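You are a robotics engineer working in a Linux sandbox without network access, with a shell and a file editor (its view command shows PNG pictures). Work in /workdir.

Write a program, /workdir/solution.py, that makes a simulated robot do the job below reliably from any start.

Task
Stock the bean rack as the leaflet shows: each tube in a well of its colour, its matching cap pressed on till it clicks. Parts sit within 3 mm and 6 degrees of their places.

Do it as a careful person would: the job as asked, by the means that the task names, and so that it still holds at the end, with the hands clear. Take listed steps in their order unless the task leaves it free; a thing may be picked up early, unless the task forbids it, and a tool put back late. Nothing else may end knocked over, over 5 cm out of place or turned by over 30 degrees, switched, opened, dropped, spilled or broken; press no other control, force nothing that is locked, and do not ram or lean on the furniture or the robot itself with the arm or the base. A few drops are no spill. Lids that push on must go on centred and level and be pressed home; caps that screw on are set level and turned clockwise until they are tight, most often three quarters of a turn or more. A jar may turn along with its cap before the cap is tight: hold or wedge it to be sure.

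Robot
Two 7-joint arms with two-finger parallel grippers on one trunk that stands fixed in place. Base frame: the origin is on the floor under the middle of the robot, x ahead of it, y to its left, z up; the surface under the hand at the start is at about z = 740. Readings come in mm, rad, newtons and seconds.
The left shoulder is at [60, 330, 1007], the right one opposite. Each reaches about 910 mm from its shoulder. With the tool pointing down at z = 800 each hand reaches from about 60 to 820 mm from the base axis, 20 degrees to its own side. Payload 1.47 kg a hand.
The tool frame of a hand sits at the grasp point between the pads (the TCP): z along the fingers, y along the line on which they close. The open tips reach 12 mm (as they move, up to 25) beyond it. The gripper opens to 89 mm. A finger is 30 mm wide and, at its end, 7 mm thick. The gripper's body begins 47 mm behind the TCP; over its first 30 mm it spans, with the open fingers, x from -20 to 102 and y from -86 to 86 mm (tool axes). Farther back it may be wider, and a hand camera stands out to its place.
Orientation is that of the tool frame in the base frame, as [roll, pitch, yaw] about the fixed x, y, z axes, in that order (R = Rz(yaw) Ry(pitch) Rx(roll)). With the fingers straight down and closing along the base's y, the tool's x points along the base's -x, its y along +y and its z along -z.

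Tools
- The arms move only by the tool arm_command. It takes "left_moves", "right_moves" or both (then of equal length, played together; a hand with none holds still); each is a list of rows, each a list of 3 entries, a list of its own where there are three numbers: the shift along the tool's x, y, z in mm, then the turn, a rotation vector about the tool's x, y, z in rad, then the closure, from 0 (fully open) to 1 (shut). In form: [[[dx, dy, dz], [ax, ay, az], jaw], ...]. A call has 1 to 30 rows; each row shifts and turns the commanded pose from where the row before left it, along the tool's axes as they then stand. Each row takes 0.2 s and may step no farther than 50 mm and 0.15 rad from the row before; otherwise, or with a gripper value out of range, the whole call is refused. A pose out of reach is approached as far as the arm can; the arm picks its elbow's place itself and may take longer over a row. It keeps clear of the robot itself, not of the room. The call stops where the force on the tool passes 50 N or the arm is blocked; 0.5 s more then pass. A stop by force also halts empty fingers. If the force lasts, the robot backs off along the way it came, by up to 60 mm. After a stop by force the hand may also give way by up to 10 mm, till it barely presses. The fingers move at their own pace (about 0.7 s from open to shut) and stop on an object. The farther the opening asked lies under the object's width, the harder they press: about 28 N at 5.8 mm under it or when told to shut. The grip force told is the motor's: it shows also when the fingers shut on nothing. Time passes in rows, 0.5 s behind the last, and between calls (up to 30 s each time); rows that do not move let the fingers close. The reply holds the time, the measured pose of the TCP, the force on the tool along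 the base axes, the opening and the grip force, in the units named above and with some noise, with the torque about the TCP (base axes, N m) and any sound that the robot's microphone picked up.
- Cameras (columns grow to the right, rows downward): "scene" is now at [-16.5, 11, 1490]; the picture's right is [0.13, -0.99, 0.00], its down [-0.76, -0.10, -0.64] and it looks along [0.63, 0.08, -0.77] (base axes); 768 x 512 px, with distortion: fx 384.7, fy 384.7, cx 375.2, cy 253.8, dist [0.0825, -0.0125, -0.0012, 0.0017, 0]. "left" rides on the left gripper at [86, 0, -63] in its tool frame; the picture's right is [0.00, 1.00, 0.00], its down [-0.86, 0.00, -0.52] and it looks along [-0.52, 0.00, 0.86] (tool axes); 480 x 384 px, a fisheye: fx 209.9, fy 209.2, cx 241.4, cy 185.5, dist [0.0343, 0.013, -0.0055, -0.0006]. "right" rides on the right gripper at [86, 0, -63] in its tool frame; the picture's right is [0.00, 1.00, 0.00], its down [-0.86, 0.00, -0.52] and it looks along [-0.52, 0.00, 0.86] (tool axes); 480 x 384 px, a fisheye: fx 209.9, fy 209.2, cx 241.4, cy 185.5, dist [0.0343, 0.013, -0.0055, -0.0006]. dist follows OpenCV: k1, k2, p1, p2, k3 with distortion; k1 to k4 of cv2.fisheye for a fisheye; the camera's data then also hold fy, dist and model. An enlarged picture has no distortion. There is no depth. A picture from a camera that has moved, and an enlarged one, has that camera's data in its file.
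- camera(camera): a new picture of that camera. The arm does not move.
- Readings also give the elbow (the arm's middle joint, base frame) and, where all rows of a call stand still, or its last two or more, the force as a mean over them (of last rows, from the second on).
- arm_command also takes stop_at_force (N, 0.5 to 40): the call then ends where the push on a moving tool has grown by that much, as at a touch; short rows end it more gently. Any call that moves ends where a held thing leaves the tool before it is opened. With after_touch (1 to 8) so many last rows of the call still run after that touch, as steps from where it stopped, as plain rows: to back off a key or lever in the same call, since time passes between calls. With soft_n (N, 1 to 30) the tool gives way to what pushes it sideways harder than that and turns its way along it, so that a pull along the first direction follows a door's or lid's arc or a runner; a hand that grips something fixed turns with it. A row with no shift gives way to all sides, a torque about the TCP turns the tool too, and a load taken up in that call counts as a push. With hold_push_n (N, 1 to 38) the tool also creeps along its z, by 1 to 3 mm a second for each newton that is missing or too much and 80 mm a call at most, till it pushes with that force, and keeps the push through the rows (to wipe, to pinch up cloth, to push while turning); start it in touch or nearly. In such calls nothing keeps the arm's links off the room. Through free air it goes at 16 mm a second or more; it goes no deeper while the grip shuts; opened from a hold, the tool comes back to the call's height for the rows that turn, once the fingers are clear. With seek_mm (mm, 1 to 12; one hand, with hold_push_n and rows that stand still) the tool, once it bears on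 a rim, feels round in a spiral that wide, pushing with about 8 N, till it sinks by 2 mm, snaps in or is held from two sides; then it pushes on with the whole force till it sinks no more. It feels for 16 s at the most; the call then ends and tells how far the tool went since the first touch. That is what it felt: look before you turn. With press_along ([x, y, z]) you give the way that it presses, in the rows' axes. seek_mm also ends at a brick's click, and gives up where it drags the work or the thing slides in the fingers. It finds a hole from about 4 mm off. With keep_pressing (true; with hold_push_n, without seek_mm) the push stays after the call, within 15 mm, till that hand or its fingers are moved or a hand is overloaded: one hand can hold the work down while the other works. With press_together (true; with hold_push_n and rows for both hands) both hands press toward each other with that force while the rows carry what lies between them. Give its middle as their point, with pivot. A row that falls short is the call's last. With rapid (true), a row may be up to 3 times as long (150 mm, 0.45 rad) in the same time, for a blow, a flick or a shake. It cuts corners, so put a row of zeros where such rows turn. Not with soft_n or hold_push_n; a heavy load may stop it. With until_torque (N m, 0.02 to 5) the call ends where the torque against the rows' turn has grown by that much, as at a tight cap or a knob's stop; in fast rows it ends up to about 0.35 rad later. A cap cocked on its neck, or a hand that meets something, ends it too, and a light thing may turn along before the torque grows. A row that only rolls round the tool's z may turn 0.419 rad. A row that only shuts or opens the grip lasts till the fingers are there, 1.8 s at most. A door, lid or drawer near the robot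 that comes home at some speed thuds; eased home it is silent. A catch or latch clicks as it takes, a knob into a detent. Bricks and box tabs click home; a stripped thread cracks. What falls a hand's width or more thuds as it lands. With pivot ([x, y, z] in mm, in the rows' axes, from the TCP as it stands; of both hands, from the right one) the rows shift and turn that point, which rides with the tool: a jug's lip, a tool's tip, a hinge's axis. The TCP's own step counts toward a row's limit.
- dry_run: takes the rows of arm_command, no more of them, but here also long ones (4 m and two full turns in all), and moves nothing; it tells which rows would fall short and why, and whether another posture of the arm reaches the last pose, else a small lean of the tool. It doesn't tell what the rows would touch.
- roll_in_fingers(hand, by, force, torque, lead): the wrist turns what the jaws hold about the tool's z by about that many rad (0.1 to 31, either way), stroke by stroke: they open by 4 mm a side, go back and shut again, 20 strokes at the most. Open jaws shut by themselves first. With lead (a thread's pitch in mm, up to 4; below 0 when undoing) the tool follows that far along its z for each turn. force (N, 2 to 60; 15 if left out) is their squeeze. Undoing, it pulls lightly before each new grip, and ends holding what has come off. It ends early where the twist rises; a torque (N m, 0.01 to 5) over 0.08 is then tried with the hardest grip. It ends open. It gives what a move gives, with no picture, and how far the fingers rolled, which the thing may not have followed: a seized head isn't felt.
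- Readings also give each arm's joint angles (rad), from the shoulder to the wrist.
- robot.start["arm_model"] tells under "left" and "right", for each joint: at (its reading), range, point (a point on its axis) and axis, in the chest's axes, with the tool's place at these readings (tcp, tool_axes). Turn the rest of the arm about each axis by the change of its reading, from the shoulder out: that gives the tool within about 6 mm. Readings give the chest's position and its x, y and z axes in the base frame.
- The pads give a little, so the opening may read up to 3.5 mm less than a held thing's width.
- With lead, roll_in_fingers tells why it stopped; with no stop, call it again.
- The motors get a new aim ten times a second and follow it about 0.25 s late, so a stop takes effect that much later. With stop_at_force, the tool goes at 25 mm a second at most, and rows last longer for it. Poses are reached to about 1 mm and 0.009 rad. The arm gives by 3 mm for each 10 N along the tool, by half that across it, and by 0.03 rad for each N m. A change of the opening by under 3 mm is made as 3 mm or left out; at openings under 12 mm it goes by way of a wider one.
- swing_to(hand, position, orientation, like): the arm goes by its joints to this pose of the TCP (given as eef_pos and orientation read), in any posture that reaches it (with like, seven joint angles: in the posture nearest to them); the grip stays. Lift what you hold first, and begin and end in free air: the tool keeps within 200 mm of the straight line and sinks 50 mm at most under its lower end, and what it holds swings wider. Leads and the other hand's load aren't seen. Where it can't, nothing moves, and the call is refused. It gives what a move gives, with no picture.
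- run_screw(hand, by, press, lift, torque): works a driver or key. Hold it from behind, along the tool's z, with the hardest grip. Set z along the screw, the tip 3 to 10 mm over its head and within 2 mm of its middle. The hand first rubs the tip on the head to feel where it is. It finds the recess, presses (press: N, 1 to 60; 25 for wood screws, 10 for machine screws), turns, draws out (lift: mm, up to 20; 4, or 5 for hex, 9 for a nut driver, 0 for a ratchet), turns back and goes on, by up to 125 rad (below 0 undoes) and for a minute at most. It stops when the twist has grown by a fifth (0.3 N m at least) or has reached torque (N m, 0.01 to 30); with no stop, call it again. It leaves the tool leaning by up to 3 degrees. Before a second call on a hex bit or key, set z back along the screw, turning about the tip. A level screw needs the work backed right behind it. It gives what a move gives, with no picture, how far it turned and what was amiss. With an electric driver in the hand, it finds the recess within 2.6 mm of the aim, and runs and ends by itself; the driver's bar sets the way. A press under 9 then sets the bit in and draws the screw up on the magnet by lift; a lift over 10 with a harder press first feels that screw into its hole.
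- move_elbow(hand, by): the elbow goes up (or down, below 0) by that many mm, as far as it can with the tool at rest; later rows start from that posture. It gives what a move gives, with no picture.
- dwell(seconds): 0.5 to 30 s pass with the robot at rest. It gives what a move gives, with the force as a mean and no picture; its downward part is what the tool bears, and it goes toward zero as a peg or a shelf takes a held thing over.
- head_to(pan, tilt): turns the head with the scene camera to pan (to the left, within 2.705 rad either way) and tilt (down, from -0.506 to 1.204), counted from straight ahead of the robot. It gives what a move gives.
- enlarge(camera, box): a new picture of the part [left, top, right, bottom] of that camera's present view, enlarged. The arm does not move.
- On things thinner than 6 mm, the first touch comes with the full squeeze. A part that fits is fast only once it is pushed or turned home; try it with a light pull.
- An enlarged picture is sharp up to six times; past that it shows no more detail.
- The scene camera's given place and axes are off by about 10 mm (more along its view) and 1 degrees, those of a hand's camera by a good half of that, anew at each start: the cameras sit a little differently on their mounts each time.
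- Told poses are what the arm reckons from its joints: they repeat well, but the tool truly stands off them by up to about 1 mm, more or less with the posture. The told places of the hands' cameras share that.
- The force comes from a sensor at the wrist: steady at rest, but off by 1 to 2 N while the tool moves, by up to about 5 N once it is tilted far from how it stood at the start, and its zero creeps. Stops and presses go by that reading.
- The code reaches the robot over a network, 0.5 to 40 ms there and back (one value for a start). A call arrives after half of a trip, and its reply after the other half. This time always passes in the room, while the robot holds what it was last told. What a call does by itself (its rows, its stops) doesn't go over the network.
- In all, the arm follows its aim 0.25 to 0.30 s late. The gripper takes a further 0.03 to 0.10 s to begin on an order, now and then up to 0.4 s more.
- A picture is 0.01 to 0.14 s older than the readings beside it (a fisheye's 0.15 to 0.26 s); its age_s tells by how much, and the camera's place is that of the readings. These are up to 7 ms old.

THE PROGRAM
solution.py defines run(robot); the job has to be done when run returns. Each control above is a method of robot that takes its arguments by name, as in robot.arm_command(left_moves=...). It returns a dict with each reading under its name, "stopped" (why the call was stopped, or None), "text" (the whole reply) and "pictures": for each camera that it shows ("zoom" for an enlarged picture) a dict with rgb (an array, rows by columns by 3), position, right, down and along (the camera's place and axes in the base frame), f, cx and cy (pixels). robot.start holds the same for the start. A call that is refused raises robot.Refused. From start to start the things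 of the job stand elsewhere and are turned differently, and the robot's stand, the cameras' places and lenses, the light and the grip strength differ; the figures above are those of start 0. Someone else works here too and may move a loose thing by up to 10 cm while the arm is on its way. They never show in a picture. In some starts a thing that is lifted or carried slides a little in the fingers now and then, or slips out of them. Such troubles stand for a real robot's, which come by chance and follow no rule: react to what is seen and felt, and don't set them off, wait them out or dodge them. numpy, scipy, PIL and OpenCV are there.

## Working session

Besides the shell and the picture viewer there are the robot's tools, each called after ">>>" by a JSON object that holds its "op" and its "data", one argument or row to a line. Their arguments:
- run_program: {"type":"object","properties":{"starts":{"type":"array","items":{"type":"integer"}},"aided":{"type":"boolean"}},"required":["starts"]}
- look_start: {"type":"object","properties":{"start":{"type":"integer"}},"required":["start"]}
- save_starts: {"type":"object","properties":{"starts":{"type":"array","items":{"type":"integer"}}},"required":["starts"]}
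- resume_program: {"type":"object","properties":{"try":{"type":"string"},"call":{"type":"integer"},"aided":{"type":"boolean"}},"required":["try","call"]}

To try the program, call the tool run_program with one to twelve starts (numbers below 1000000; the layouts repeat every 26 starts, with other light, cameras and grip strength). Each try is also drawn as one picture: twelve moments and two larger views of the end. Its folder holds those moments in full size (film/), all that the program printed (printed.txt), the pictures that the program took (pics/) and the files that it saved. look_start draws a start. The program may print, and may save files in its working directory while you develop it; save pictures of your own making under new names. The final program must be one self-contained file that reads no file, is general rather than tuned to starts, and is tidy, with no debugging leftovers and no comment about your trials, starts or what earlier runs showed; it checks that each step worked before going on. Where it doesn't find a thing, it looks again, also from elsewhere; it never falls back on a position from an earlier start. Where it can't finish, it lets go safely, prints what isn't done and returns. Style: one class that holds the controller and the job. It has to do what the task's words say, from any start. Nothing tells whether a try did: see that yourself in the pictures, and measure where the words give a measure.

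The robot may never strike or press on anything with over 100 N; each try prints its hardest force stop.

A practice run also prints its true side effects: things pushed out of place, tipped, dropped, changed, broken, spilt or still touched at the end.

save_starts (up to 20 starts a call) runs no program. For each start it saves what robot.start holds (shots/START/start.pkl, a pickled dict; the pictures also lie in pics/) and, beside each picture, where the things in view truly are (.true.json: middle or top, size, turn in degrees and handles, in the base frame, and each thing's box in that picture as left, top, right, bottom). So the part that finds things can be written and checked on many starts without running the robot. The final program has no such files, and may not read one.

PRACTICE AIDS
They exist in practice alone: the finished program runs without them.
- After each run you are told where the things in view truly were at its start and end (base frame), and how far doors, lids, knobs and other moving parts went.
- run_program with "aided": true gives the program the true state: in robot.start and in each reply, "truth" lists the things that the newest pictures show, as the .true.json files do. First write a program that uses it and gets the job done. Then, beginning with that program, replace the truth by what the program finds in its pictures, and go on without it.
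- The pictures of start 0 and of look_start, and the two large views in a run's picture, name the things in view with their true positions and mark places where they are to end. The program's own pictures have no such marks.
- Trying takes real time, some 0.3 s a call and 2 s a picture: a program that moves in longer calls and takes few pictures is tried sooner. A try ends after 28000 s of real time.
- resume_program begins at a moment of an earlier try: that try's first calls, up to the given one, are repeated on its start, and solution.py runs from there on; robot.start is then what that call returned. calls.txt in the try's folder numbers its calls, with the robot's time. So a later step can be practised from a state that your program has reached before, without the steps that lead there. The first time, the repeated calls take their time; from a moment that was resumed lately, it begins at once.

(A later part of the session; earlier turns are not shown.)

```bash
cd /workdir/dev && cat src/40_plan.py
```

```text
    # ------------------------------------------------------------------ room for the hand

    def leaflet_distance(self, points):
        """A lower bound of the distance to the leaflet and the stand behind it."""
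        corners, along, normal = self.leaflet.corners, self.leaflet.along, self.leaflet.normal
        normals = np.array([normal, along, -along, UP])
        return np.max(points @ normals.T - np.max(corners @ normals.T, axis=0), axis=-1)

    @staticmethod
    def cells(points):
        rows, columns = (np.clip(points[..., i] - MAP_ORIGIN[i] + 0.5, 0, MAP_SHAPE[i] - 1).astype(np.int32)
                         for i in (0, 1))
        return rows * MAP_SHAPE[1] + columns

    def add_part(self, heights, part):
        rim = circle(170) @ frame_along(part.axis).T
        for start, end, radius in SHAPES[part.kind].solid:
            profile = [(height, radius) for height in np.arange(start, end, 0.7)]
            profile += list(product((start, end), np.arange(radius, 0, -0.7)))
            points = np.vstack([part.base + part.axis * height + rim * size for height, size in profile])
            np.maximum.at(heights.ravel(), self.cells(points), points[:, 2].astype(np.float32))

    def terrain(self, without=None, parts=None):
        """The height of the top of everything over the table, once for each of the margins."""
        heights = np.full(MAP_SHAPE, TABLE_Z, np.float32)

        def slab(corners, z):
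            cells = np.round(16 * (np.asarray(corners)[:, 1::-1] - MAP_ORIGIN[::-1])).astype(np.int32)
            cv2.fillConvexPoly(heights, cv2.convexHull(cells), float(z), shift=4)

        for board in self.boards:
            slab(board, TABLE_Z + BOARD_HEIGHT)
        for collar in self.collars:
            slab(collar + circle(16)[:, :2] * COLLAR_RADIUS, TABLE_Z + BOARD_HEIGHT + COLLAR_HEIGHT)
        if self.leaflet:
            length, width = RACK_HALF
            for near, z in ((-width, LOW_TIER), (0.0, HIGH_TIER)):
                slab(self.on_rack(list(product((-length, length), (near, width), [0]))), TABLE_Z + z)
            foot, top = self.leaflet.corners[:2], self.leaflet.corners[2:]
            for share in np.linspace(0, 1, 60):
                edge = foot + (top - foot) * share
                slab(np.vstack([edge, top - self.leaflet.normal * 200]), edge[:, 2].max() + 5)
            wall = max(top[:, 0].max() + 45, WORK_AREA[-1, 0])
            heights[int(wall - MAP_ORIGIN[0]):] = 2 * TABLE_Z
        for part in parts or self.loose + self.stocked_parts():
            if part is not without:
                self.add_part(heights, part)
        maps = []
        for margin, growth in zip(MARGINS, np.diff([0, *MARGINS])):
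            shape = cv2.MORPH_ELLIPSE if growth < 6 else cv2.MORPH_RECT
            heights = cv2.dilate(heights, cv2.getStructuringElement(shape, (2 * growth + 1,) * 2))
            on_floor = (heights < TABLE_Z + BOARD_HEIGHT + 1) & (margin < MARGINS[-1])
            maps.append((heights + np.where(on_floor, np.float32(1.8), np.float32(margin + 0.8))).ravel())
        return maps

    @staticmethod
    def tip_length(opening):
        """How far the fingers reach beyond the TCP."""
        return np.sqrt(3025 - (opening / 2 - 9) ** 2) - 29.9

    def hand_points(self, opening, with_body=True):
        finger = np.vstack([box_points(FINGER_BOXES[:2], 7.0), box_points(FINGER_BOXES[2:], 12.0)])
        finger = finger + [0, opening / 2, self.tip_length(opening)]
        return np.vstack([finger, finger * [1, -1, 1]] + [box_points(BODY_BOXES, 24.0)] * with_body)

    def load_points(self, hand):
        """The hand and what it holds, in its tool frame."""
        points = self.hand_points(self.reading[hand + "_grip_width"])
        return np.vstack([points, self.hull_points(self.held[hand])]) if self.held[hand] else points

    @staticmethod
    def placed(points, positions, axes):
        points, positions, axes = (array.astype(np.float32) for array in (points, positions, axes))
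        return positions[:, None] + points @ axes.transpose(0, 2, 1)

    def lift_needed(self, terrain, points):
        """For each cloud of points, how far it has to rise to pass over everything near it."""
        return np.max(terrain[-1][self.cells(points)] - points[..., 2], axis=-1)

    # ------------------------------------------------------------------ reach

    def forward(self, hand, joints):
        """For rows of joint angles: the TCP, the tool's axes, and a point on and the direction of each joint."""
        model, count = self.robot.start["arm_model"][hand], len(joints)
        rotation = np.tile(np.transpose(self.robot.start["chest axes"]), (count, 1, 1))
        shift, points, axes = np.tile(self.robot.start["chest position"], (count, 1)), [], []
        for angles, at, point, axis in zip(joints.T, model["at"], np.array(model["point"]), unit(model["axis"])):
            points.append(shift + rotation @ point)
            axes.append(rotation @ axis)
            rotation = rotation @ turn(np.outer(angles - at, axis))
            shift = points[-1] - rotation @ point
        tool = rotation @ np.transpose(model["tool_axes"])
        return shift + rotation @ np.array(model["tcp"]), tool, np.stack(points, axis=1), np.stack(axes, axis=1)

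    def postures(self, hand, positions, axes):
        """Elbow-up joint angles for tool poses, and a cost of each: infinite where it is out of reach."""
        joints = np.tile([0.0, 0.2, 0.0, 1.6, 0.0, 1.3, 0.0], (len(positions), 1))
        shoulder = self.forward(hand, joints[:1])[2][0, 0]
        wrists = positions - WRIST_BEHIND * axes[:, :, 2] - shoulder
        joints[:, 0] = -SIDE[hand] * np.arctan2(wrists[:, 1], wrists[:, 0])
        _, tool, _, spins = self.forward(hand, joints)
        twist = Rotation.from_matrix(tool.transpose(0, 2, 1) @ axes).as_quat(canonical=True)
        joints[:, 6] = 2 * np.arctan2(twist[:, 2], twist[:, 3]) * np.sum(spins[:, 6] * tool[:, :, 2], axis=1)
        for _ in range(9):
            tcp, tool, points, spins = self.forward(hand, joints)
            turns = Rotation.from_matrix(axes @ tool.transpose(0, 2, 1)).as_rotvec()
            error = np.hstack([(positions - tcp) / 300, turns])
            jacobian = np.concatenate([np.cross(spins, tcp[:, None] - points) / 300, spins], axis=2)
            jacobian[:, 2] = 0
            damped = jacobian @ jacobian.transpose(0, 2, 1) + 1e-3 * np.eye(7)
            step = np.linalg.solve(damped, jacobian @ error[..., None])
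            joints += step[..., 0] / np.maximum(np.abs(step).max(axis=1) / 0.7, 1)
        joints[:, 6] = (joints[:, 6] + np.pi) % (2 * np.pi) - np.pi
        low, high = np.transpose(self.robot.start["arm_model"][hand]["range"])
        room = np.minimum(joints - low, high - joints).min(axis=1)
        stretch = np.linalg.norm(points[:, 5] - shoulder, axis=1)
        crossing = np.maximum(-SIDE[hand] * (wrists[:, 1] + shoulder[1]) - 40, 0)
        costs = (np.maximum(stretch - 590, 0) / 40) ** 2 + (crossing / 110) ** 2 + 2 * np.maximum(0.7 - room, 0)
        costs += 0.25 * joints[:, 4] ** 2 + 0.04 * joints[:, 6] ** 2
        fine = (np.abs(error).max(axis=1) < 0.01) & (room > 0.2) & (stretch < FULL_STRETCH) & (crossing < 240)
        return joints, np.where(fine & (joints[:, 5] > 0.15) & (np.abs(joints[:, 4]) < 1.7), costs, np.inf)

    # ------------------------------------------------------------------ grasps

    def grasps(self, part):
        """Ways to hold a part, as its pose in the tool frame, each with its width and a cost."""
        grasps = []
        for low, high, radius in SHAPES[part.kind].grips:
            tip, hand = self.tip_length(2 * radius), self.hand_points(2 * radius + 2)
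            if high - low > 30:
                holds = product(LEANS, np.linspace(low, high, 5 + (high - low > 50) * 2), [0], (-3, 2.2, 6, 9.5, 13))
            else:
                holds = product(LEANS, [(low + high) / 2], (-10, -5, 0, 5, 10), (-1, 1.5, 4, 6, 9, 13))
            for lean, height, aside, depth in holds:
                axis = np.array([np.sin(lean), 0, -np.cos(lean)])
                grasp = self.posed(part, [aside, 0, tip - depth] - axis * height, axis)
                line = grasp.base + np.outer(np.linspace(low, high, 30), axis)
                inset = np.minimum(16 - np.abs(line[:, 0]), np.minimum(tip - line[:, 2], line[:, 2] - tip + 39))
                contact = np.mean(inset > 1.5) * (high - low) / min(high - low, 28)
                if contact <= 0.45 or self.hull_points(grasp)[:, 2].min() <= -40:
                    continue
                if self.distance_to(grasp, hand).min() > 0.3:
                    covers_band = part.kind == "tube" and np.hypot(*(self.mark_middle(grasp)[::2] - [0, 5])) < 28
                    grasp.width = 2 * radius
                    grasp.cost = (4 * (1 - min(contact, 1)) + 0.25 * max(12 - inset.max(), 0) + 0.03 * abs(aside)
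                                  + 0.4 * covers_band)
                    grasps.append(grasp)
        return grasps

    def hand_poses(self, grasps, part, terrain):
        """The tool's poses that hold a part with each grasp, spun about its axis, and what their room costs."""
        angles = np.radians(range(0, 360, 15 if abs(part.axis[2]) > 0.5 else 5))
        spins = frame_along(part.axis) @ turn(np.outer(angles, UP))
        held_axes = np.array([grasp.axis for grasp in grasps])
        across = unit(np.cross([0, 1, 0], held_axes))
        frames = np.stack([across, np.cross(held_axes, across), held_axes], axis=-1)
        axes = spins[None] @ frames.transpose(0, 2, 1)[:, None]
        positions = part.base - np.einsum("gsij,gj->gsi", axes, np.array([grasp.base for grasp in grasps]))
        tilts = angle_between(axes[..., 2], -UP)
        own = np.zeros(MAP_SHAPE, np.float32)
        self.add_part(own, part)
        poses = Record(positions=positions, axes=axes, grades=np.zeros(tilts.shape, int), lifts=np.zeros(tilts.shape))
        part_lift = self.lift_needed(terrain, self.hull_points(part))
        widths = np.array([grasp.width for grasp in grasps])
        for width in np.unique(widths):
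            hands = self.hand_points(width + FINGER_PLAY), self.hand_points(width, False)
            upright = np.argwhere((tilts < STEEPEST_TILT) & (widths == width)[:, None])
            for first in range(0, len(upright), 300):
                batch = tuple(upright[first:first + 300].T)
                points, shut = (self.placed(hand, positions[batch], axes[batch]) for hand in hands)
                cells = self.cells(points)
                passes = np.all(points[..., 2] > own.ravel()[cells], axis=1)
                passes &= np.all(shut[..., 2] > terrain[0][self.cells(shut)], axis=1)
                margins_kept = sum(np.all(points[..., 2] > heights[cells], axis=1) for heights in terrain[:-1])
                poses.grades[batch] = passes * margins_kept
                poses.lifts[batch] = np.maximum(self.lift_needed(terrain, points), max(part_lift, 35)) + 4
        poses.costs = MARGIN_COSTS[poses.grades] + 2.5 * tilts ** 2
        return poses

    def reach_costs(self, hand, poses, wanted):
        """The costs of poses with the arm's share, for the wanted grasps: down at the part and lifted."""
        costs = np.full(poses.costs.shape, np.inf)
        chosen = np.isfinite(poses.costs) & wanted[:, None]
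        if chosen.any():
            down, axes = poses.positions[chosen], poses.axes[chosen]
            lifted = down + np.outer(poses.lifts[chosen], UP)
            reach = self.postures(hand, np.vstack([down, lifted]), np.vstack([axes, axes]))[1]
            noise = self.random.random(chosen.sum()) * 0.4 * min(self.setbacks, 5)
            costs[chosen] = poses.costs[chosen] + reach.reshape(2, -1).mean(axis=0) + noise
        return costs

    @staticmethod
    def least_costs(poses):
        """For each grasp, the least cost of its poses that an arm may reach."""
        wrists = poses.positions - WRIST_BEHIND * poses.axes[..., 2]
        distances = np.minimum(*(np.linalg.norm(wrists - SHOULDER * [1, side, 1], axis=-1) for side in SIDE.values()))
        return np.where(distances < FULL_STRETCH + WRIST_ASIDE, poses.costs, np.inf).min(axis=1)

    @staticmethod
    def shortlist(grasps, costs):
        """Which grasps are among the four cheapest of their lean."""
        leans = np.array([grasp.axis for grasp in grasps]).round(3)
        alike = np.all(leans[:, None] == leans[None], axis=2)
        return np.isfinite(costs) & (np.sum(alike & (costs[None] < costs[:, None]), axis=1) < 4)

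    def mark_in_sight(self, grasp):
        """Whether the hand's own camera can measure a part that is held like this."""
        sight = CAMERA_AT - self.mark_middle(grasp)
        return grasp.kind in ("cap", "funnel") or np.sin(angle_between(sight, grasp.axis)) > 0.36

    def plan_transfer(self, part, goal, terrain):
        """The cheapest hand, grasp and pose to take a part with so that it can be put at the goal, or None."""
        grasps = self.grasps(part)
        take, put = self.hand_poses(grasps, part, terrain), self.hand_poses(grasps, goal, terrain)
        own_costs = np.array([grasp.cost + 1.5 * (not self.mark_in_sight(grasp)) for grasp in grasps])
        wanted = self.shortlist(grasps, own_costs + self.least_costs(take) + self.least_costs(put))
        plans = []
        for hand in SIDE:
            costs = self.reach_costs(hand, take, wanted)
            costs += (own_costs + self.reach_costs(hand, put, np.isfinite(costs).any(axis=1)).min(axis=1))[:, None]
            best = np.unravel_index(np.argmin(costs), costs.shape)
            plans.append(Record(hand=hand, cost=costs[best], grasp=grasps[best[0]], position=take.positions[best],
                                axes=take.axes[best], lift=take.lifts[best], part=part, goal=goal))
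        plan = min(plans, key=lambda plan: plan.cost)
        return plan if np.isfinite(plan.cost) else None

    def plan_putting(self, hand, goal):
        """The best pose to put the held part at the goal with, or to let it go just short of it; or None."""
        terrain = self.terrain()
        for short in (0, 2, 5, 9, 14):
            poses = self.hand_poses([self.held[hand]], self.posed(goal, goal.base + UP * short, goal.axis), terrain)
            costs = self.reach_costs(hand, poses, np.array([True]))[0]
            best = 0, np.argmin(costs)
            if np.isfinite(costs.min()):
                return Record(position=poses.positions[best], axes=poses.axes[best], lift=poses.lifts[best],
                              short=short)
        return None

    def plan_press(self, cap):
        """The best hand and pose that hold the shut fingers' tips just over the middle of a cap."""
        touches = []
        for lean in LEANS[np.abs(LEANS) < 0.9]:
            axis = np.array([0, np.sin(lean), -np.cos(lean)])
            edge = np.array([0, -FINGER_BOXES[0][3] * np.sign(lean), self.tip_length(0)])
            touches.append(self.posed(cap, edge - axis * (SHAPES["cap"].height + PRESS_GAP), axis))
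            touches[-1].width = 0.0
        poses, plans = self.hand_poses(touches, cap, self.terrain()), []
        for hand in SIDE:
            costs = self.reach_costs(hand, poses, np.full(len(touches), True)) + 0.5 * (hand in self.parked)
            best = np.unravel_index(np.argmin(costs), costs.shape)
            plans.append(Record(hand=hand, cost=costs[best], position=poses.positions[best], axes=poses.axes[best],
                                lift=poses.lifts[best]))
        plan = min(plans, key=lambda plan: plan.cost)
        if np.isinf(plan.cost):
            raise RuntimeError(f"no room to press the {self.name(cap)}")
        return plan

    def seat(self, kind, well):
        """The pose in which a part is stocked."""
        base = WELLS[well] - UP * WELL_DEPTH
        if kind == "cap":
            tube = self.stocked.get(("tube", well))
            base = (tube.base if tube else base) + UP * (SHAPES["tube"].height - CAP_OVERLAP)
        return Record(kind=kind, colour=self.rack.colours.get(well), base=self.on_rack(base), axis=UP)

    def laid(self, part, spot, axis):
        """A part with this axis that touches the table, its middle over the spot."""
        base = spot - axis * SHAPES[part.kind].height / 2
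        return self.posed(part, base + UP * (TABLE_Z - self.lowest_z(part.kind, base, axis)), axis)

    def table_spots(self, part):
        """Poses for a part on the bare table, where both hands reach it: standing, or else lying."""
        cells = np.argwhere(self.bare_table[::5, ::5] > 40) * 5
        spots = np.column_stack([self.from_plan(cells[:, ::-1]), np.full(len(cells), TABLE_Z)])
        room = self.bare_table[tuple(cells.T)]
        room = np.minimum(room, np.max(np.abs((spots - self.rack.origin) @ self.rack.axes)[:, :2] - RACK_HALF, axis=1))
        for other in self.loose:
            if other is not part:
                room = np.minimum(room, self.distance_to(other, spots + UP * 15))
        costs = np.linalg.norm(spots[:, :2] - [430, 0], axis=1) + 5 * np.maximum(85 - room, 0)
        standing, lying = [], []
        for _ in range(2):
            spot = spots[np.argmin(costs)]
            costs += 300 * (np.linalg.norm(spots - spot, axis=1) < 120)
            standing.append(self.posed(part, spot, UP))
            lying += [self.laid(part, spot, unit([x, y, SHAPES[part.kind].slope]))
                      for x, y in ((-1, 0), (0, 1), (0, -1))]
        return standing + lying

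    def plan_move(self, part, seat):
        """Take a part straight to its seat if that is easy, else to the table, to be taken anew from there."""
        terrain, upright = self.terrain(without=part), part.axis[2] > 0.99
        direct = seat and upright and self.plan_transfer(part, seat, terrain)
        spots = self.table_spots(part)
        others = [spot for spot in spots
                  if angle_between(spot.axis, part.axis) > 0.2 or np.linalg.norm(spot.base - part.base) > 60]
        if direct and (direct.cost < 5 or others[0] is not spots[0]):
            return direct
        for spot in others:
            if staged := self.plan_transfer(part, spot, terrain):
                return direct if direct and direct.cost < staged.cost + 3.5 else staged
        return direct or None

    def taking_cost(self, part, terrain):
        grasps = self.grasps(part)
        return np.min(self.least_costs(self.hand_poses(grasps, part, terrain)) + [grasp.cost for grasp in grasps])

    def pushing_poses(self, part, way):
        """Poses of the shut hand, upright or leaning, with the fingers' narrow side just behind a lying part."""
        hull, across = self.hull_points(part), np.cross(UP, way)
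        leans = turn(np.vstack([np.zeros(3), circle(8) * 0.35]))
        yaws = np.arctan2(way[1], way[0]) + np.array([0, np.pi])
        axes = (leans[:, None] @ turn(np.outer(yaws, UP)) @ FINGERS_DOWN).reshape(-1, 3, 3)
        points = self.placed(self.hand_points(0), np.zeros((len(axes), 3)), axes)
        heights = self.lowest_z(part.kind, part.base, part.axis) + 4 - points[..., 2].min(axis=1)
        fronts = np.where(points[..., 2] + heights[:, None] < hull[:, 2].max() + 3, points @ way, -np.inf).max(axis=1)
        behind, asides = np.min(hull @ way) - PUSH_GAP - fronts, (part.base - 12 * axes[..., 2]) @ across
        positions = np.column_stack([behind, asides, heights]) @ [way, across, UP]
        offsets = [across * aside + UP * higher for aside in (0, -5, 5) for higher in (0, 10)]
        return np.vstack([positions + offset for offset in offsets]), np.vstack([axes] * len(offsets))

    def plan_push(self, part):
        """The best way to push a lying part that is hemmed in lengthwise, to where it is easier to take; or None."""
        terrain, plans = self.terrain(without=part), []
        if abs(part.axis[2]) > 0.4 or (limit := self.taking_cost(part, terrain) - 0.5 * self.setbacks) < 2:
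            return None
        for length, way in product((50, 75, 110), np.outer([1, -1], unit(part.axis * [1, 1, 0]))):
            goal = self.posed(part, part.base + way * length, part.axis)
            swept = np.linspace(self.hull_points(part, -3), self.hull_points(goal, -3), 30)
            if not self.over_table(self.mark_middle(goal)) or np.any(swept[..., 2] < terrain[0][self.cells(swept)]):
                continue
            (positions, axes), shift = self.pushing_poses(part, way), way * (length + PUSH_GAP)
            points = self.placed(self.hand_points(0), positions, axes)[:, None] + np.linspace(0, shift, 12)[:, None]
            grades = sum(np.all(points[..., 2] > heights[self.cells(points)], axis=(1, 2)) for heights in terrain[:-1])
            costs = MARGIN_COSTS[grades] / 4 + angle_between(axes[..., 2], -UP)
            costs += self.taking_cost(goal, terrain) + length / 100
            for hand in SIDE:
                reach = np.maximum(*(self.postures(hand, positions + step, axes)[1] for step in (0, shift))) / 4
                best = np.argmin(costs + reach)
                plans.append(Record(hand=hand, cost=costs[best] + reach[best], position=positions[best],
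                                    axes=axes[best], shift=shift, grasp=None, part=part, goal=goal))
        return min((plan for plan in plans if plan.cost < limit), key=lambda plan: plan.cost, default=None)

    def rack_moves(self):
        """The shifts and turns of the rack, the gentlest first, after which its last wells can be filled."""
        seats, needs = [self.seat(*seat) for seat in SEATS], []
        for index in (-1, -2):
            grasps = self.grasps(seats[index])
            poses = self.hand_poses(grasps, seats[index], self.terrain(parts=seats[:index]))
            needs.append((poses, self.shortlist(grasps, poses.costs.min(axis=1))))
        edges = [np.linspace(corners, np.roll(corners, 1, axis=0), 30).reshape(-1, 2)
                 for corners in (*self.boards, self.leaflet.corners[:2, :2])]
        things = np.vstack(edges + [self.hull_points(part)[:, :2] for part in self.loose]) - self.rack.origin[:2]

        def cost(shift, angle):
            seen = [(things - shift[:2] * share) @ (turn(UP * angle * share) @ self.rack.axes)[:2, :2]
                    for share in (0.5, 1)]
            overlap = np.max(np.min(RACK_HALF + 8 - np.abs(seen), axis=-1))
            turned = angle_between(turn(UP * angle) @ self.rack.axes[:, 0], self.rack_home.along)
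            size = np.array([np.linalg.norm(self.rack.origin + shift - self.rack_home.origin), turned]) / RACK_LEEWAY
            return size @ size + 4 * (size.max() > 1) + max(overlap, 0) / 3

        def serves(poses, wanted, shift, angle):
            origin, spin = self.rack.origin, turn(UP * angle)
            positions = origin + shift + (poses.positions - origin) @ spin.T + [14 if shift.any() else 4, 0, 0]
            moved = Record(positions=positions, axes=spin @ poses.axes, costs=poses.costs, lifts=poses.lifts)
            return any(np.isfinite(self.reach_costs(hand, moved, wanted)).any() for hand in SIDE)

        shifts = [-length * way for length in (15, 30, 45, 60, 80, 100) for way in circle(3, -0.75, 1.5)]
        moves = sorted(product(shifts, np.radians([0, -9, 9, -18, 18, -27, 27, -38, 38])), key=lambda move: cost(*move))
        return (move for move in [(np.zeros(3), 0.0), *moves] if all(serves(*need, *move) for need in needs))

    def plan_draw(self, shift, angle):
        """The best hand and poses to draw the empty rack by its high tier with, or None."""
        terrain, points, spin, plans = self.terrain(), self.hand_points(RACK_OPENING), turn(UP * angle), []
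        for hand, along, yaw in product(SIDE, np.linspace(-81, 81, 7), (0, np.pi)):
            grip = self.on_rack([along, WELLS[0, 1], HIGH_TIER - 13 + self.tip_length(RACK_HALF[1])])
            positions = np.array([grip, self.rack.origin + shift + spin @ (grip - self.rack.origin)])
            axes = np.array([np.eye(3), spin]) @ self.rack.axes @ turn(UP * yaw) @ FINGERS_DOWN
            cloud = self.placed(points, positions, axes)[0]
            if np.all(cloud[:, 2] > terrain[1][self.cells(cloud)]):
                cost = self.postures(hand, positions, axes)[1].sum() + abs(along) / 30
                plans.append(Record(hand=hand, cost=cost, positions=positions, axes=axes))
        return min((plan for plan in plans if np.isfinite(plan.cost)), key=lambda plan: plan.cost, default=None)
```

```bash
cd /workdir/dev && cat src/30_parts.py && cat debug.py && cat ed.py dump.py build.py
```

```text
    # ------------------------------------------------------------------ the parts

    @staticmethod
    def posed(part, base, axis):
        return Record(kind=part.kind, colour=part.colour, base=np.array(base, float), axis=unit(axis))

    def turned(self, part, axis):
        """A part with another axis through the middle of its mark."""
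        return self.posed(part, self.mark_middle(part) - axis * np.mean(SHAPES[part.kind].mark[:2]), axis)

    def within(self, part, origin, axes):
        """A part's pose in the frame with this origin and these axes."""
        return self.posed(part, (part.base - origin) @ axes, part.axis @ axes)

    def out_of(self, part, origin, axes):
        """The pose in the base frame of a part that is given in the frame with this origin and these axes."""
        return self.posed(part, origin + axes @ part.base, axes @ part.axis)

    def stocked_parts(self):
        return [self.out_of(part, self.rack.origin, self.rack.axes) for part in self.stocked.values()]

    def held_part(self, hand):
        return self.out_of(self.held[hand], *self.pose(hand))

    @staticmethod
    def name(part):
        return f"{part.colour} {part.kind}" if part.colour else part.kind

    @staticmethod
    def mark_middle(part):
        return part.base + part.axis * np.mean(SHAPES[part.kind].mark[:2])

    @staticmethod
    def hull_points(part, margin=0.0):
        rim = circle(12) @ frame_along(part.axis).T
        return np.vstack([part.base + part.axis * height + rim * (radius + margin)
                          for start, end, radius in SHAPES[part.kind].solid
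                          for height in (start - margin, end + margin)])

    @staticmethod
    def lowest_z(kind, bases, axes):
        slant = np.sqrt(np.maximum(1 - axes[..., 2] ** 2, 0))
        corners = [axes[..., 2] * height - slant * radius for height, radius in SHAPES[kind].profile]
        return bases[..., 2] + np.min(corners, axis=0)

    @staticmethod
    def distance_to(part, points):
        """How far points lie outside a part."""
        along = (points - part.base) @ part.axis
        across = np.linalg.norm(points - part.base - along[..., None] * part.axis, axis=-1)
        return np.min([np.hypot(np.maximum(across - radius, 0), along - np.clip(along, start, end))
                       for start, end, radius in SHAPES[part.kind].solid], axis=0)

    @staticmethod
    def outline(part, base, axis, eye):
        """The edges of a part that an eye sees, in pieces: points, tangents, outward directions and look."""
        shape, height = SHAPES[part.kind], (eye - base) @ axis
        towards = eye - base - axis * height
        distance = max(np.linalg.norm(towards), 1e-6)

        def rim(arc, level, size, outwards):
            return arc * size + UP * level, np.cross(UP, arc), np.broadcast_to(outwards, arc.shape)

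        def flanks(low, first, high, last):
            cosine = (first + (last - first) * (height - low) / (high - low)) / distance
            grazing, count = np.arccos(np.clip(cosine, -1, 1)), int((high - low) / 2.2) * (abs(cosine) < 1)
            sides = np.repeat(circle(2, -2 * grazing, 4 * grazing), count, axis=0)
            shares, line = np.tile(np.linspace(0.1, 0.9, count), 2), sides * (last - first) + UP * (high - low)
            return sides * first + UP * low + line * shares[:, None], line, sides

        if part.colour:
            start, end, radius = shape.mark
            limit = np.arccos(min(radius / distance, 1.0))
            count = int(16 * limit) + 2
            near, far = circle(count, -0.92 * limit, 1.84 * limit), circle(52 - count, limit, 2 * (np.pi - limit))
            pieces = [(*flanks(start, radius, end, radius), part.colour)]
            for level, outwards in ((start, -UP), (end, UP)):
                if part.kind == "cap" and (height - level) * outwards[2] > 0:
                    pieces.append((*rim(far, level, radius, far), part.colour))
                    pieces.append((*rim(near, level, radius, -near), "shade"))
                else:
                    pieces.append((*rim(near, level, radius, outwards), part.colour))
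        else:
            edges = [flanks(*low, *high) for low, high in zip(shape.profile, shape.profile[1:])]
            edges += [rim(circle(int(2.5 * size)), level, size, UP) for level, size in shape.rims]
            points, tangents, outwards = (np.vstack(column) for column in zip(*edges))
            rays = points[:, None] + unit([distance, 0, height] - points)[:, None] * np.arange(1, 100, 0.9)[:, None]
            outside = np.interp(rays[..., 2], *np.transpose(shape.profile), left=0, right=0)
            depths = outside - np.linalg.norm(rays[..., :2], axis=-1)
            seen = ~np.any((depths > 0.3) & (depths < shape.wall - 0.3), axis=1)
            pieces = [(points[seen], tangents[seen], outwards[seen], "any")]
        frame = np.array([towards / distance, np.cross(axis, towards / distance), axis])
        return [(base + points @ frame, tangents @ frame, outwards @ frame, look)
                for points, tangents, outwards, look in pieces]

    def measure(self, part, views, slack, reaches, slack_axes=np.eye(3)):
        """Refine a part's pose on its edges. The result's shares tell how much of it each view shows."""
        middle = np.mean(SHAPES[part.kind].mark[:2])
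        origin, axes, shares = self.fit(
            views, lambda origin, frame, eye: self.outline(part, origin - frame[:, 2] * middle, frame[:, 2], eye),
            self.mark_middle(part), frame_along(part.axis), slack, reaches, slack_axes)
        measured = self.posed(part, origin - axes[:, 2] * middle, axes[:, 2])
        measured.shares = shares
        return measured

    def gap_under(self, part):
        """How far a part has to rise to rest on the table or on a board."""
        gaps = TABLE_Z + np.array([0.0, BOARD_HEIGHT]) - self.lowest_z(part.kind, part.base, part.axis)
        hull = self.hull_points(part)
        foot = tuple(hull[hull[:, 2] < hull[:, 2].min() + 2, :2].mean(axis=0))
        inside = max([cv2.pointPolygonTest(board.astype(np.float32), foot, True) for board in self.boards], default=-99)
        return gaps[np.argmin(np.abs(gaps) + [3 * (inside > 8), 3 * (inside < -8)])]

    def at_rest(self, part, views):
        """Measure a loose part. It rests on the table or a board, and stands or lies flat unless it shows a lean."""
        part = free = self.measure(part, views, [3, 3, 3, 0.15, 0.15, 0.15], (3, 2, 2))
        slope = SHAPES[part.kind].slope
        for axis, limit in ((UP, 0.3), (-UP, 0.3), (unit([*unit(free.axis[:2]), slope]), 0.12 + slope / 2)):
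            if (lean := angle_between(free.axis, axis)) < limit:
                flat = self.measure(self.turned(free, axis), views, [3, 3, 3, 1e-5, 1e-5, 0.1], (3, 2, 2))
                if lean < 0.4 * limit or flat.shares.mean() > free.shares.mean() - 0.04:
                    part = flat
        if part.kind == "tube":
            ways = part, self.turned(part, -part.axis)
            merits = [self.score(way, views) + 350 * way.axis[2] - 60 * abs(self.gap_under(way)) for way in ways]
            ways[1].shares = part.shares
            part = ways[int(merits[1] > merits[0] + 40)]
        gap = self.gap_under(part)
        part.base[2] += gap * (abs(gap) < 6.5)
        return part

    @staticmethod
    def skin_points(kind):
        """Patches of a part's surface, by look: their places, normals, areas and weights in its own frame."""
        patches = {}
        for start, first, end, last, look, weight in SHAPES[kind].skin:
            length = np.hypot(end - start, last - first)
            count = int(np.ceil(length / (12 if look == "dark" else 6.5)))
            for row in range(count):
                share = (row + 0.5) / count
                radius = first + share * (last - first)
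                rim = circle(int(np.clip(radius, 5, 18)), row)
                normals = (rim * (end - start) + UP * (first - last)) / length
                area = np.full(len(rim), 2 * np.pi * radius / len(rim) * length / count)
                places = rim * radius + UP * (start + share * (end - start))
                patches.setdefault(look, []).append(np.column_stack([places, normals, area * weight]))
        return {look: np.vstack(rows) for look, rows in patches.items()}

    def evidence(self, part, skin, bases, axes, views):
        """For each pose, the area in the views that looks as the part would, less the area that does not."""
        frames, scores = frame_along(axes).transpose(0, 2, 1), np.zeros(len(bases))
        for look, patches in skin.items():
            points, normals = bases[:, None] + patches[:, :3] @ frames, patches[:, 3:6] @ frames
            for view in views:
                sight = unit(self.eye(view) - points)
                facing = np.maximum(np.einsum("npi,npi->np", sight, normals), 0)
                weights = facing * patches[:, 6]
                if look == "mirror":
                    weights = weights * (2 * facing * normals[..., 2] - sight[..., 2] > 0.15)
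                cue = self.free_cue(view, {"own": part.colour, "mirror": "grey"}.get(look, look))
                scores += np.nansum(sample(cue, self.project(view, points)) * weights, axis=1)
        return scores

    def score(self, part, views):
        return self.evidence(part, self.skin_points(part.kind), part.base[None], part.axis[None], views)[0]

    def free_cue(self, view, look):
        """A cue, slightly blurred, that says nothing where the known things of that look are."""
        if ("free", look) not in view.maps:
            cue = np.clip(self.raw_cue(view, look), -1, 1)
            stocked = self.stocked_parts()
            known = [self.hull_points(part, 2.0) for part in stocked
                     if part.kind == "cap" and part.colour == look or look not in COLOURS]
            if look in COLOURS:
                band = np.vstack([circle(12) * 17 + UP * height for height in SHAPES["tube"].mark[:2]])
                known += [part.base + band for part in stocked if (part.kind, part.colour) == ("tube", look)]
                known += [self.on_rack(WELLS[well] + circle(16) * 24)
                          for well, colour in self.rack.colours.items() if colour == look]
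            elif look != "amber":
                known += [self.leaflet.corners, self.rack_corners()]
            mask = self.covered(view, known)
            cue[mask] = np.minimum(cue[mask], -0.15)
            self.remember(view, ("free", look), cv2.GaussianBlur(cue, (0, 0), 1.0))
        return view.maps["free", look]

    def rack_corners(self):
        length, width = RACK_HALF + 2
        return self.on_rack(list(product((-length, length), (-width, width), (0, HIGH_TIER))))

    def over_table(self, place):
        return np.all(place > WORK_AREA[0] - 5) and np.all(place < WORK_AREA[-1]) and self.leaflet_distance(place) > 5

    def blobs(self, view, mask):
        """The middles of the blobs in a mask that may be of a part, the largest first."""
        mask = cv2.morphologyEx(mask.astype(np.uint8), cv2.MORPH_OPEN, np.ones((2, 2)))
        _, _, stats, centres = cv2.connectedComponentsWithStats(mask)
        scales = np.array([self.pixels_per_mm(view, spot) for spot in self.at_height(view, centres, TABLE_Z + 30)])
        areas = stats[:, cv2.CC_STAT_AREA] / scales ** 2
        return centres[[index for index in np.argsort(-areas) if 35 < areas[index] < 5000]]

    def sightings(self, views, look):
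        """Places over the table where blobs of one look in two views meet."""
        blobs = [(self.eye(view), self.rays(view, self.blobs(view, self.free_cue(view, look) > 0))) for view in views]
        places = []
        for (eye_a, rays_a), (eye_b, rays_b) in combinations(blobs, 2):
            for ray_a, ray_b in product(rays_a, rays_b):
                ranges = np.linalg.lstsq(np.column_stack([ray_a, -ray_b]), eye_b - eye_a, rcond=None)[0]
                near_a, near_b = eye_a + ray_a * ranges[0], eye_b + ray_b * ranges[1]
                places.append((np.linalg.norm(near_a - near_b), (near_a + near_b) / 2))
        places.sort(key=lambda entry: entry[0])
        return [place for miss, place in places if miss < 22 and self.over_table(place)]

    def best_pose(self, part, place, views, axis=None):
        """Let a swarm of poses around a place, with any axis or the given one, climb to the best supported."""
        shape, skin, count = SHAPES[part.kind], self.skin_points(part.kind), 120 if axis is None else 40
        middle, freedom = np.mean(shape.mark[:2]), 0.04 * (axis is None)

        def worth(middles, axes):
            bases = middles - axes * middle
            sunk = np.maximum(TABLE_Z - 2 - self.lowest_z(part.kind, bases, axes), 0)
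            return self.evidence(part, skin, bases, axes, views) - 40 * sunk

        def jitter(count):
            return self.random.normal(size=(count, 3)) * self.random.random((count, 1))

        axes = np.tile(axis, (count, 1)) if axis is not None else unit(np.vstack([circle(40), jitter(count - 40)]))
        middles = place + 5 * jitter(count)
        middles[::2] += axes[::2] * (middle - self.random.uniform(0, shape.height, (count // 2, 1)))
        middles[:, 2] += np.maximum(TABLE_Z - self.lowest_z(part.kind, middles - axes * middle, axes), 0)
        scores = worth(middles, axes)
        for spread in np.geomspace(6, 0.8, 16):
            new_middles = middles + jitter(len(axes)) * spread
            new_axes = unit(axes + jitter(len(axes)) * spread * freedom)
            new_scores = worth(new_middles, new_axes)
            better = new_scores > scores
            middles[better], axes[better], scores[better] = new_middles[better], new_axes[better], new_scores[better]
            order = np.argsort(-scores)
            order = np.concatenate([order[:len(order) * 3 // 4], order[:len(order) // 6]])
            middles, axes, scores = middles[order], axes[order], scores[order]
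        best = self.posed(part, middles[0] - axes[0] * middle, axes[0])
        best.score = scores[0]
        return best

    def wrong_way_round(self, cap, view):
        """Above 0 if a view shows a cap's unevenly shaded hollow as its top, or its even top as its hollow."""
        facing = unit(self.eye(view) - self.mark_middle(cap)) @ cap.axis
        if abs(facing) < 0.2 or not self.shows(view, self.mark_middle(cap)):
            return 0.0
        face = cap.base + cap.axis * SHAPES["cap"].height * (facing > 0)
        points = face + np.multiply.outer(np.linspace(4, 14.5, 8), circle(40) @ frame_along(cap.axis).T)
        light = np.log(np.nan_to_num(sample(view.rgb, self.project(view, points))).mean(axis=-1) + 5)
        return min(np.percentile(np.abs(np.diff(light, axis=0)), 85) - 0.1, 0.04) * facing

    def rated(self, part, views):
        """Measure a guess, and rate it by the area that looks right (score) and by its edges (support)."""
        part = self.at_rest(part, views)
        if part.kind == "cap" and part.shares @ [self.wrong_way_round(part, view) for view in views] > 0:
            part = self.at_rest(self.turned(part, -part.axis), views)
        part.score, part.support = self.score(part, views), np.sort(part.shares)[-2:].mean()
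        return part

    def part_at(self, kinds, colour, place, views):
        """The part that best explains what the views show at a place, or None."""
        guesses = [self.best_pose(Record(kind=kind, colour=colour), place, views, axis)
                   for kind in kinds for axis in (None, UP)]
        best = max(guesses, key=lambda guess: guess.score)
        guesses = [guess for guess in guesses if guess.kind == best.kind and guess.score > max(0.5 * best.score, 100)]
        if not guesses:
            return None
        if best.kind == "cap":
            guesses = [self.turned(guess, guess.axis * np.sign(guess.axis[2] + 1e-9)) for guess in guesses]
            guesses += [self.turned(best, axis) for axis in unit(UP + 0.5 * circle(5))]
        if best.kind == "funnel":
            lying = unit(circle(10) + UP * SHAPES["funnel"].slope)
            fallen = [self.best_pose(best, place, views, axis) for axis in (-UP, *lying)]
            guesses += [self.measure(guess, views, [6, 6, 6, 0.3, 0.3, 0.3], (7, 5, 4))
                        for guess in sorted(fallen, key=lambda guess: -guess.score)[:4]]
        part = max((self.rated(guess, views) for guess in guesses), key=lambda guess: guess.shares.sum())
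        return part if part.support > 0.45 and part.score > 100 else None

    def find_parts(self, views):
        """Update the list of loose parts: follow the known ones that the views cover, and seek new ones."""
        unseen = [part for part in self.loose if sum(self.shows(view, self.mark_middle(part)) for view in views) < 2]
        followed = [self.rated(part, views) for part in self.loose if not any(part is other for other in unseen)]
        found = [part for part in followed if part.shares.max() > 0.55 and part.support > 0.3]
        for look, kinds in TELLING_LOOKS.items():
            tried = []
            for place in self.sightings(views, look):
                sure = [part for part in found + unseen if part.support > 0.6]
                if (all(self.distance_to(part, place) > 4 for part in sure)
                        and all(np.linalg.norm(place - other) > 14 for other in tried)):
                    tried.append(place)
                    found += filter(None, [self.part_at(kinds, look if look in COLOURS else None, place, views)])
        self.loose = []
        for part in sorted(found, key=lambda part: -part.score * part.support) + unseen:
            core = part.base + np.outer(np.linspace(0.15, 0.85, 5) * SHAPES[part.kind].height, part.axis)
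            twins = sum(self.name(other) == self.name(part) for other in self.loose + self.stocked_parts())
            if (all(self.distance_to(other, core).min() > 5 for other in self.loose)
                    and twins < max(list(self.rack.colours.values()).count(part.colour), 1)):
                self.loose.append(part)


# ======================================================================== development only
import sys, time, pickle, traceback, os, resource
np.set_printoptions(precision=2, suppress=True, linewidth=170)
TRUE_KIND = {'bean tube': 'tube', 'tube cap': 'cap', 'bean mister': 'mister', 'dosing funnel': 'funnel'}
Base = BeanRackStocker


class Dev(Base):
    n = 0
    truth = []
    recent = []

    def log(self, *a):
        print('%4d %6.1f' % (self.n, self.reading['t']), *a)

    def call(self, control, **arguments):
        r = Base.call(self, control, **arguments)
        self.n += 1
        if r.get('truth') and r.get('pictures'):
            self.truth = r['truth']
        extra = [l for l in r['text'].split('\n') if l.startswith('heard')]
        if extra or (r['stopped'] and 'as much as was asked' not in r['stopped']):
            self.log('   !', control, r['stopped'], extra)
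        return r

    def brief(self, p):
        s = '%s %s t%.1f' % (self.name(p), p.base.round(1), np.degrees(angle_between(p.axis, UP)))
        if hasattr(p, 'shares'):
            s += ' sh%s' % p.shares
        c = p.base + p.axis * SHAPES[p.kind].height / 2
        ts = [t for t in self.truth if TRUE_KIND.get(t['name']) == p.kind and np.linalg.norm(c - t['centre']) < 20]
        if ts:
            s += ' err%s tt%s' % ((c - ts[0]['centre']).round(1), ts[0]['tilt'])
        return s

    def look(self, *a, **k):
        v = Base.look(self, *a, **k)
        v.n = self.n
        self.recent = self.recent[-3:] + [Record(camera=v.camera, told=v.told, f=v.f, centre=v.centre, n=v.n, maps={},
                                                 rgb=np.nan_to_num(v.rgb * 0.7).clip(0, 255).astype(np.uint8))]
        return v

    def dump(self, tag, last=1):
        state = {k: getattr(self, k) for k in 'rack rack_home leaflet boards collars loose mount held stocked clicked gains jaw parked setbacks'.split()}
        state['reading'] = {k: v for k, v in self.reading.items() if k not in ('pictures', 'arm_model')}
        if tag in ('survey', 'fail'):
            state['bare_table'] = self.bare_table
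        views = [dict(v.__dict__, rgb=cv2.imencode('.png', v.rgb)[1]) for v in self.recent[len(self.recent) - last:]]
        pickle.dump((state, views), open('s%04d_%s.pkl' % (self.n, tag), 'wb'))

    def overview(self):
        v = Base.overview(self)
        self.dump('overview', 2)
        return v

    def rack_moves(self):
        for m in Base.rack_moves(self):
            self.log('rack move', m[0], np.degrees(m[1]), 'at', self.rack.origin, np.degrees(np.arctan2(self.rack.axes[1, 0], self.rack.axes[0, 0])).round(1))
            yield m

    def calibrate(self, views):
        Base.calibrate(self, views)
        self.log('calibrated', self.rack.origin, np.degrees(np.arctan2(self.rack.axes[1, 0], self.rack.axes[0, 0])).round(1),
                 {c: m * [1, 1, 1, 1e3, 1e3, 1e3] for c, m in self.mount.items()})

    def survey(self):
        Base.survey(self)
        self.log('survey', len(self.loose), '+', len(self.stocked), 'boards', len(self.boards), len(self.collars), 'cpu %.0f rss %d' % (time.process_time(), resource.getrusage(resource.RUSAGE_SELF).ru_maxrss / 1024))
        if not self.stocked:
            for p in self.loose:
                print('      ', self.brief(p))
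        self.dump('survey', 4)

    def stock(self, kind, well):
        self.log('=====', kind, well, 'try', self.setbacks, 'cpu %.0f rss %d' % (time.process_time(), resource.getrusage(resource.RUSAGE_SELF).ru_maxrss / 1024))
        try:
            Base.stock(self, kind, well)
        except Exception as e:
            self.log('FAIL', kind, well, e)
            if not isinstance(e, RuntimeError):
                traceback.print_exc(file=sys.stdout)
            self.dump('fail', 4)
            raise

    def inspect(self, hand, part):
        self.dump('preinspect', 0)
        p = Base.inspect(self, hand, part)
        self.dump('inspect', 2)
        self.log('inspect', hand, self.brief(p), 'moved', (p.base - part.base).round(1), len(self.loose))
        return p

    def take(self, plan):
        g = plan.grasp
        self.log('take', plan.hand, 'cost %.1f lean %.0f tilt %.0f lift %.0f' % (plan.cost, np.degrees(np.arctan2(g.axis[0], -g.axis[2])),
                 np.degrees(angle_between(plan.axes[:, 2], -UP)), plan.lift), 'base', g.base.round(1), '->', plan.goal.base.round(), plan.goal.axis)
        Base.take(self, plan)
        self.log('   held', self.held[plan.hand].base, 'w', self.reading[plan.hand + '_grip_width'])

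    def push(self, plan):
        self.log('push', plan.hand, self.brief(plan.part), 'cost %.1f' % plan.cost, plan.position, plan.shift)
        Base.push(self, plan)

    def measure(self, part, views, slack, reaches, slack_axes=np.eye(3)):
        p = Base.measure(self, part, views, slack, reaches, slack_axes)
        who = sys._getframe(1).f_code.co_name
        if who in ('sight', 'aim', 'seen_at', 'measure_held') and slack[0] < 5:
            R = self.pose(views[0].camera)[1] if views[0].camera in SIDE else np.eye(3)
            self.log('   ', who, self.brief(p), 'dtool', (p.base - part.base) @ R, 'dang %.1f' % np.degrees(angle_between(p.axis, part.axis)))
            if who in ('sight', 'seen_at'):
                self.dump(who, len(views))
        return p

    def measure_held(self, hand, view):
        self.dump('held')
        before = self.held_part(hand)
        slid = Base.measure_held(self, hand, view)
        if slid:
            self.dump('slid', 2)
            self.log('    SLID from', self.brief(before), 'to', self.brief(self.held_part(hand)))
        return slid

    def fit(self, *a, **k):
        self.last_fit = Base.fit(self, *a, **k)
        return self.last_fit

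    def follow_rack(self, view, *a):
        o, self.last_fit = self.rack.origin, None
        h = Base.follow_rack(self, view, *a)
        self.log('    rack', view.camera, (self.rack.origin - o)[:2], 'h %.2f' % h, self.last_fit and self.last_fit[2])
        return h

    def feel_in(self, hand, seat, put):
        self.seat_now = seat
        return Base.feel_in(self, hand, seat, put)

    def glide(self, hand, shift, axes=None, step=45.0, **options):
        who = sys._getframe(1).f_code.co_name
        before = self.held[hand] and self.held_part(hand).base
        r = Base.glide(self, hand, shift, axes, step, **options)
        if who == 'feel_in' and options:
            R = self.pose(hand)[1]
            d = self.held_part(hand).base - self.seat_now.base
            x = unit(R[:, 0] * [1, 1, 0])
            self.log('    tap', self.seat_now.kind, 'from', (before - self.seat_now.base)[:2], 'at', d, 'tool', np.array([d @ x, d @ np.cross(x, UP)]), bool(r),
                     self.reading[hand + '_ft_force'], self.reading[hand + '_ft_torque'])
        if who in ('press', 'set_down', 'draw_rack_near', 'push'):
            self.log('    ' + who, self.pose(hand)[0], self.reading[hand + '_ft_force'], bool(r))
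        return r


def run(robot):
    sys.stdout = open('out.txt', 'w', buffering=1)
    job = Dev(robot)
    try:
        job.run()
    except Exception:
        traceback.print_exc(file=sys.stdout)
        job.dump('fail', 4)
    job.log('END cpu %.0f rss %d' % (time.process_time(), resource.getrusage(resource.RUSAGE_SELF).ru_maxrss / 1024))
import glob
def sub(a,b):
    fs=[f for f in glob.glob('/workdir/dev/src/*.py') if a in open(f).read()]
    assert len(fs)==1 and open(fs[0]).read().count(a)==1,(fs,a)
    s=open(fs[0]).read(); open(fs[0],'w').write(s.replace(a,b))
def method(name,text):
    """replace a whole method (with its decorator kept) by text"""
    import re
    fs=[f for f in glob.glob('/workdir/dev/src/*.py') if f'    def {name}(' in open(f).read()]
    assert len(fs)==1,(name,fs); s=open(fs[0]).read(); a=re.search(r'^    def %s\('%name,s,re.M).start()
    m=re.search(r'\n\n+(    def |    @|    # ---|def )',s[a:]); b=a+m.start()+1 if m else len(s)
    open(fs[0],'w').write(s[:a]+text.strip('\n')+'\n'+s[b:])
from off import *
import os
def load(path):
    """job with the dumped state, and its views"""
    s=int(os.path.dirname(path).split('start')[-1])
    st=s if os.path.exists(f'/workdir/shots/{s}/start.pkl') else s%26
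    J=job(st if os.path.exists(f'/workdir/shots/{st}/start.pkl') else 0)
    state,views=pickle.load(open(path,'rb'))
    J.__dict__.update(state)
    if J.bare_table is None:
        fs=[f for f in sorted(glob.glob(os.path.dirname(path)+'/s*_survey.pkl')) if f<=path]
        if fs: J.bare_table=pickle.load(open(fs[-1],'rb'))[0]['bare_table']
    V=[]
    for v in views:
        rgb=cv2.imdecode(v['rgb'],1).astype(np.float32)/0.7
        rgb[(rgb==0).all(axis=2)&(cv2.erode((rgb.sum(axis=2)==0).astype(np.uint8),np.ones((3,3)))>0)]=np.nan
        V.append(Record(**dict(v,rgb=rgb,maps={})))
    return J,V
def files(run,tag): return sorted(glob.glob(f'/workdir/runs/{run}/s*_{tag}.pkl'))
def crop(J,v,im,pts,size=420):
    p=J.project(v,pts); lo=np.maximum(p.min(0),0).astype(int); hi=np.maximum(p.max(0),lo+10).astype(int)
    c=im[lo[1]:hi[1],lo[0]:hi[0]]
    if min(c.shape[:2])<4: return np.zeros((size,size,3),np.uint8)
    k=size/max(c.shape[:2]); return cv2.resize(c,None,fx=k,fy=k,interpolation=cv2.INTER_AREA if k<1 else cv2.INTER_CUBIC)
import glob,sys
s=''.join(open(f).read() for f in sorted(glob.glob('/workdir/dev/src/*.py')))
if 'final' not in sys.argv: s+=open('/workdir/dev/debug.py').read()
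for a in sys.argv[1:]:
    if a.endswith('.py'): s+='\n\n'+open(a).read()
compile(s,'solution','exec'); open('/workdir/solution.py','w').write(s); print(len(s.split('\n')),'lines')
```

```bash
cd /workdir && ls runs | tail -30; df -h /workdir | tail -1; ls runs/018_start83; cat runs/018_start83/printed.txt; cat runs/018_start78/printed.txt; cat runs/018_start80/printed.txt
```

```text
015_start18
016_start14
016_start19
016_start20
016_start21
016_start22
016_start23
017_start24
017_start25
017_start55
017_start58
017_start61
017_start63
018_start78
018_start79
018_start80
018_start82
018_start83
018_start85
019_start78
020_start78
021_start78
022_start78
023_start78
024_start78
025_start78
026_start78
027_start55
028_start83
029_start83
/dev/vda        252G  5.7G   76G   7% /
calls.txt
film.png
printed.txt
solution.py
Setback: the red cap is no longer where it was
Setback: the mister cannot be put down as it is held
Setback: the mister cannot be put down as it is held
Setback: the mister cannot be put down as it is held
Setback: the mister cannot be put down as it is held
Setback: the mister cannot be put down as it is held
Setback: the mister cannot be put down as it is held
Setback: no mister in view
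Setback: the mister cannot be put down as it is held
Setback: the mister cannot be put down as it is held
Setback: the mister cannot be put down as it is held
Setback: the mister cannot be put down as it is held
Setback: the mister cannot be put down as it is held
Setback: the mister cannot be put down as it is held
Setback: the mister cannot be put down as it is held
Setback: the mister cannot be put down as it is held
Setback: the mister cannot be put down as it is held
Setback: the mister cannot be put down as it is held
Setback: the mister cannot be put down as it is held
Not done: mister at well 4
Setback: the green tube slipped out of the fingers
Setback: no green tube in view
Setback: no green tube in view
Setback: no green tube in view
Setback: no green tube in view
Setback: no green tube in view
Setback: the red tube is no longer where it was
Setback: the red tube is no longer where it was
Setback: the red tube is no longer where it was
Setback: the red tube is no longer where it was
Setback: the mister slipped out of the fingers
Setback: no green tube in view
Setback: no green tube in view
Setback: no green tube in view
Setback: no green tube in view
Setback: no green tube in view
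Setback: no green tube in view
Not done: tube at well 5, cap at well 5
Setback: no room to take a funnel
Setback: the funnel slipped out of the fingers
Setback: the funnel slipped out of the fingers
The rack is stocked.
```

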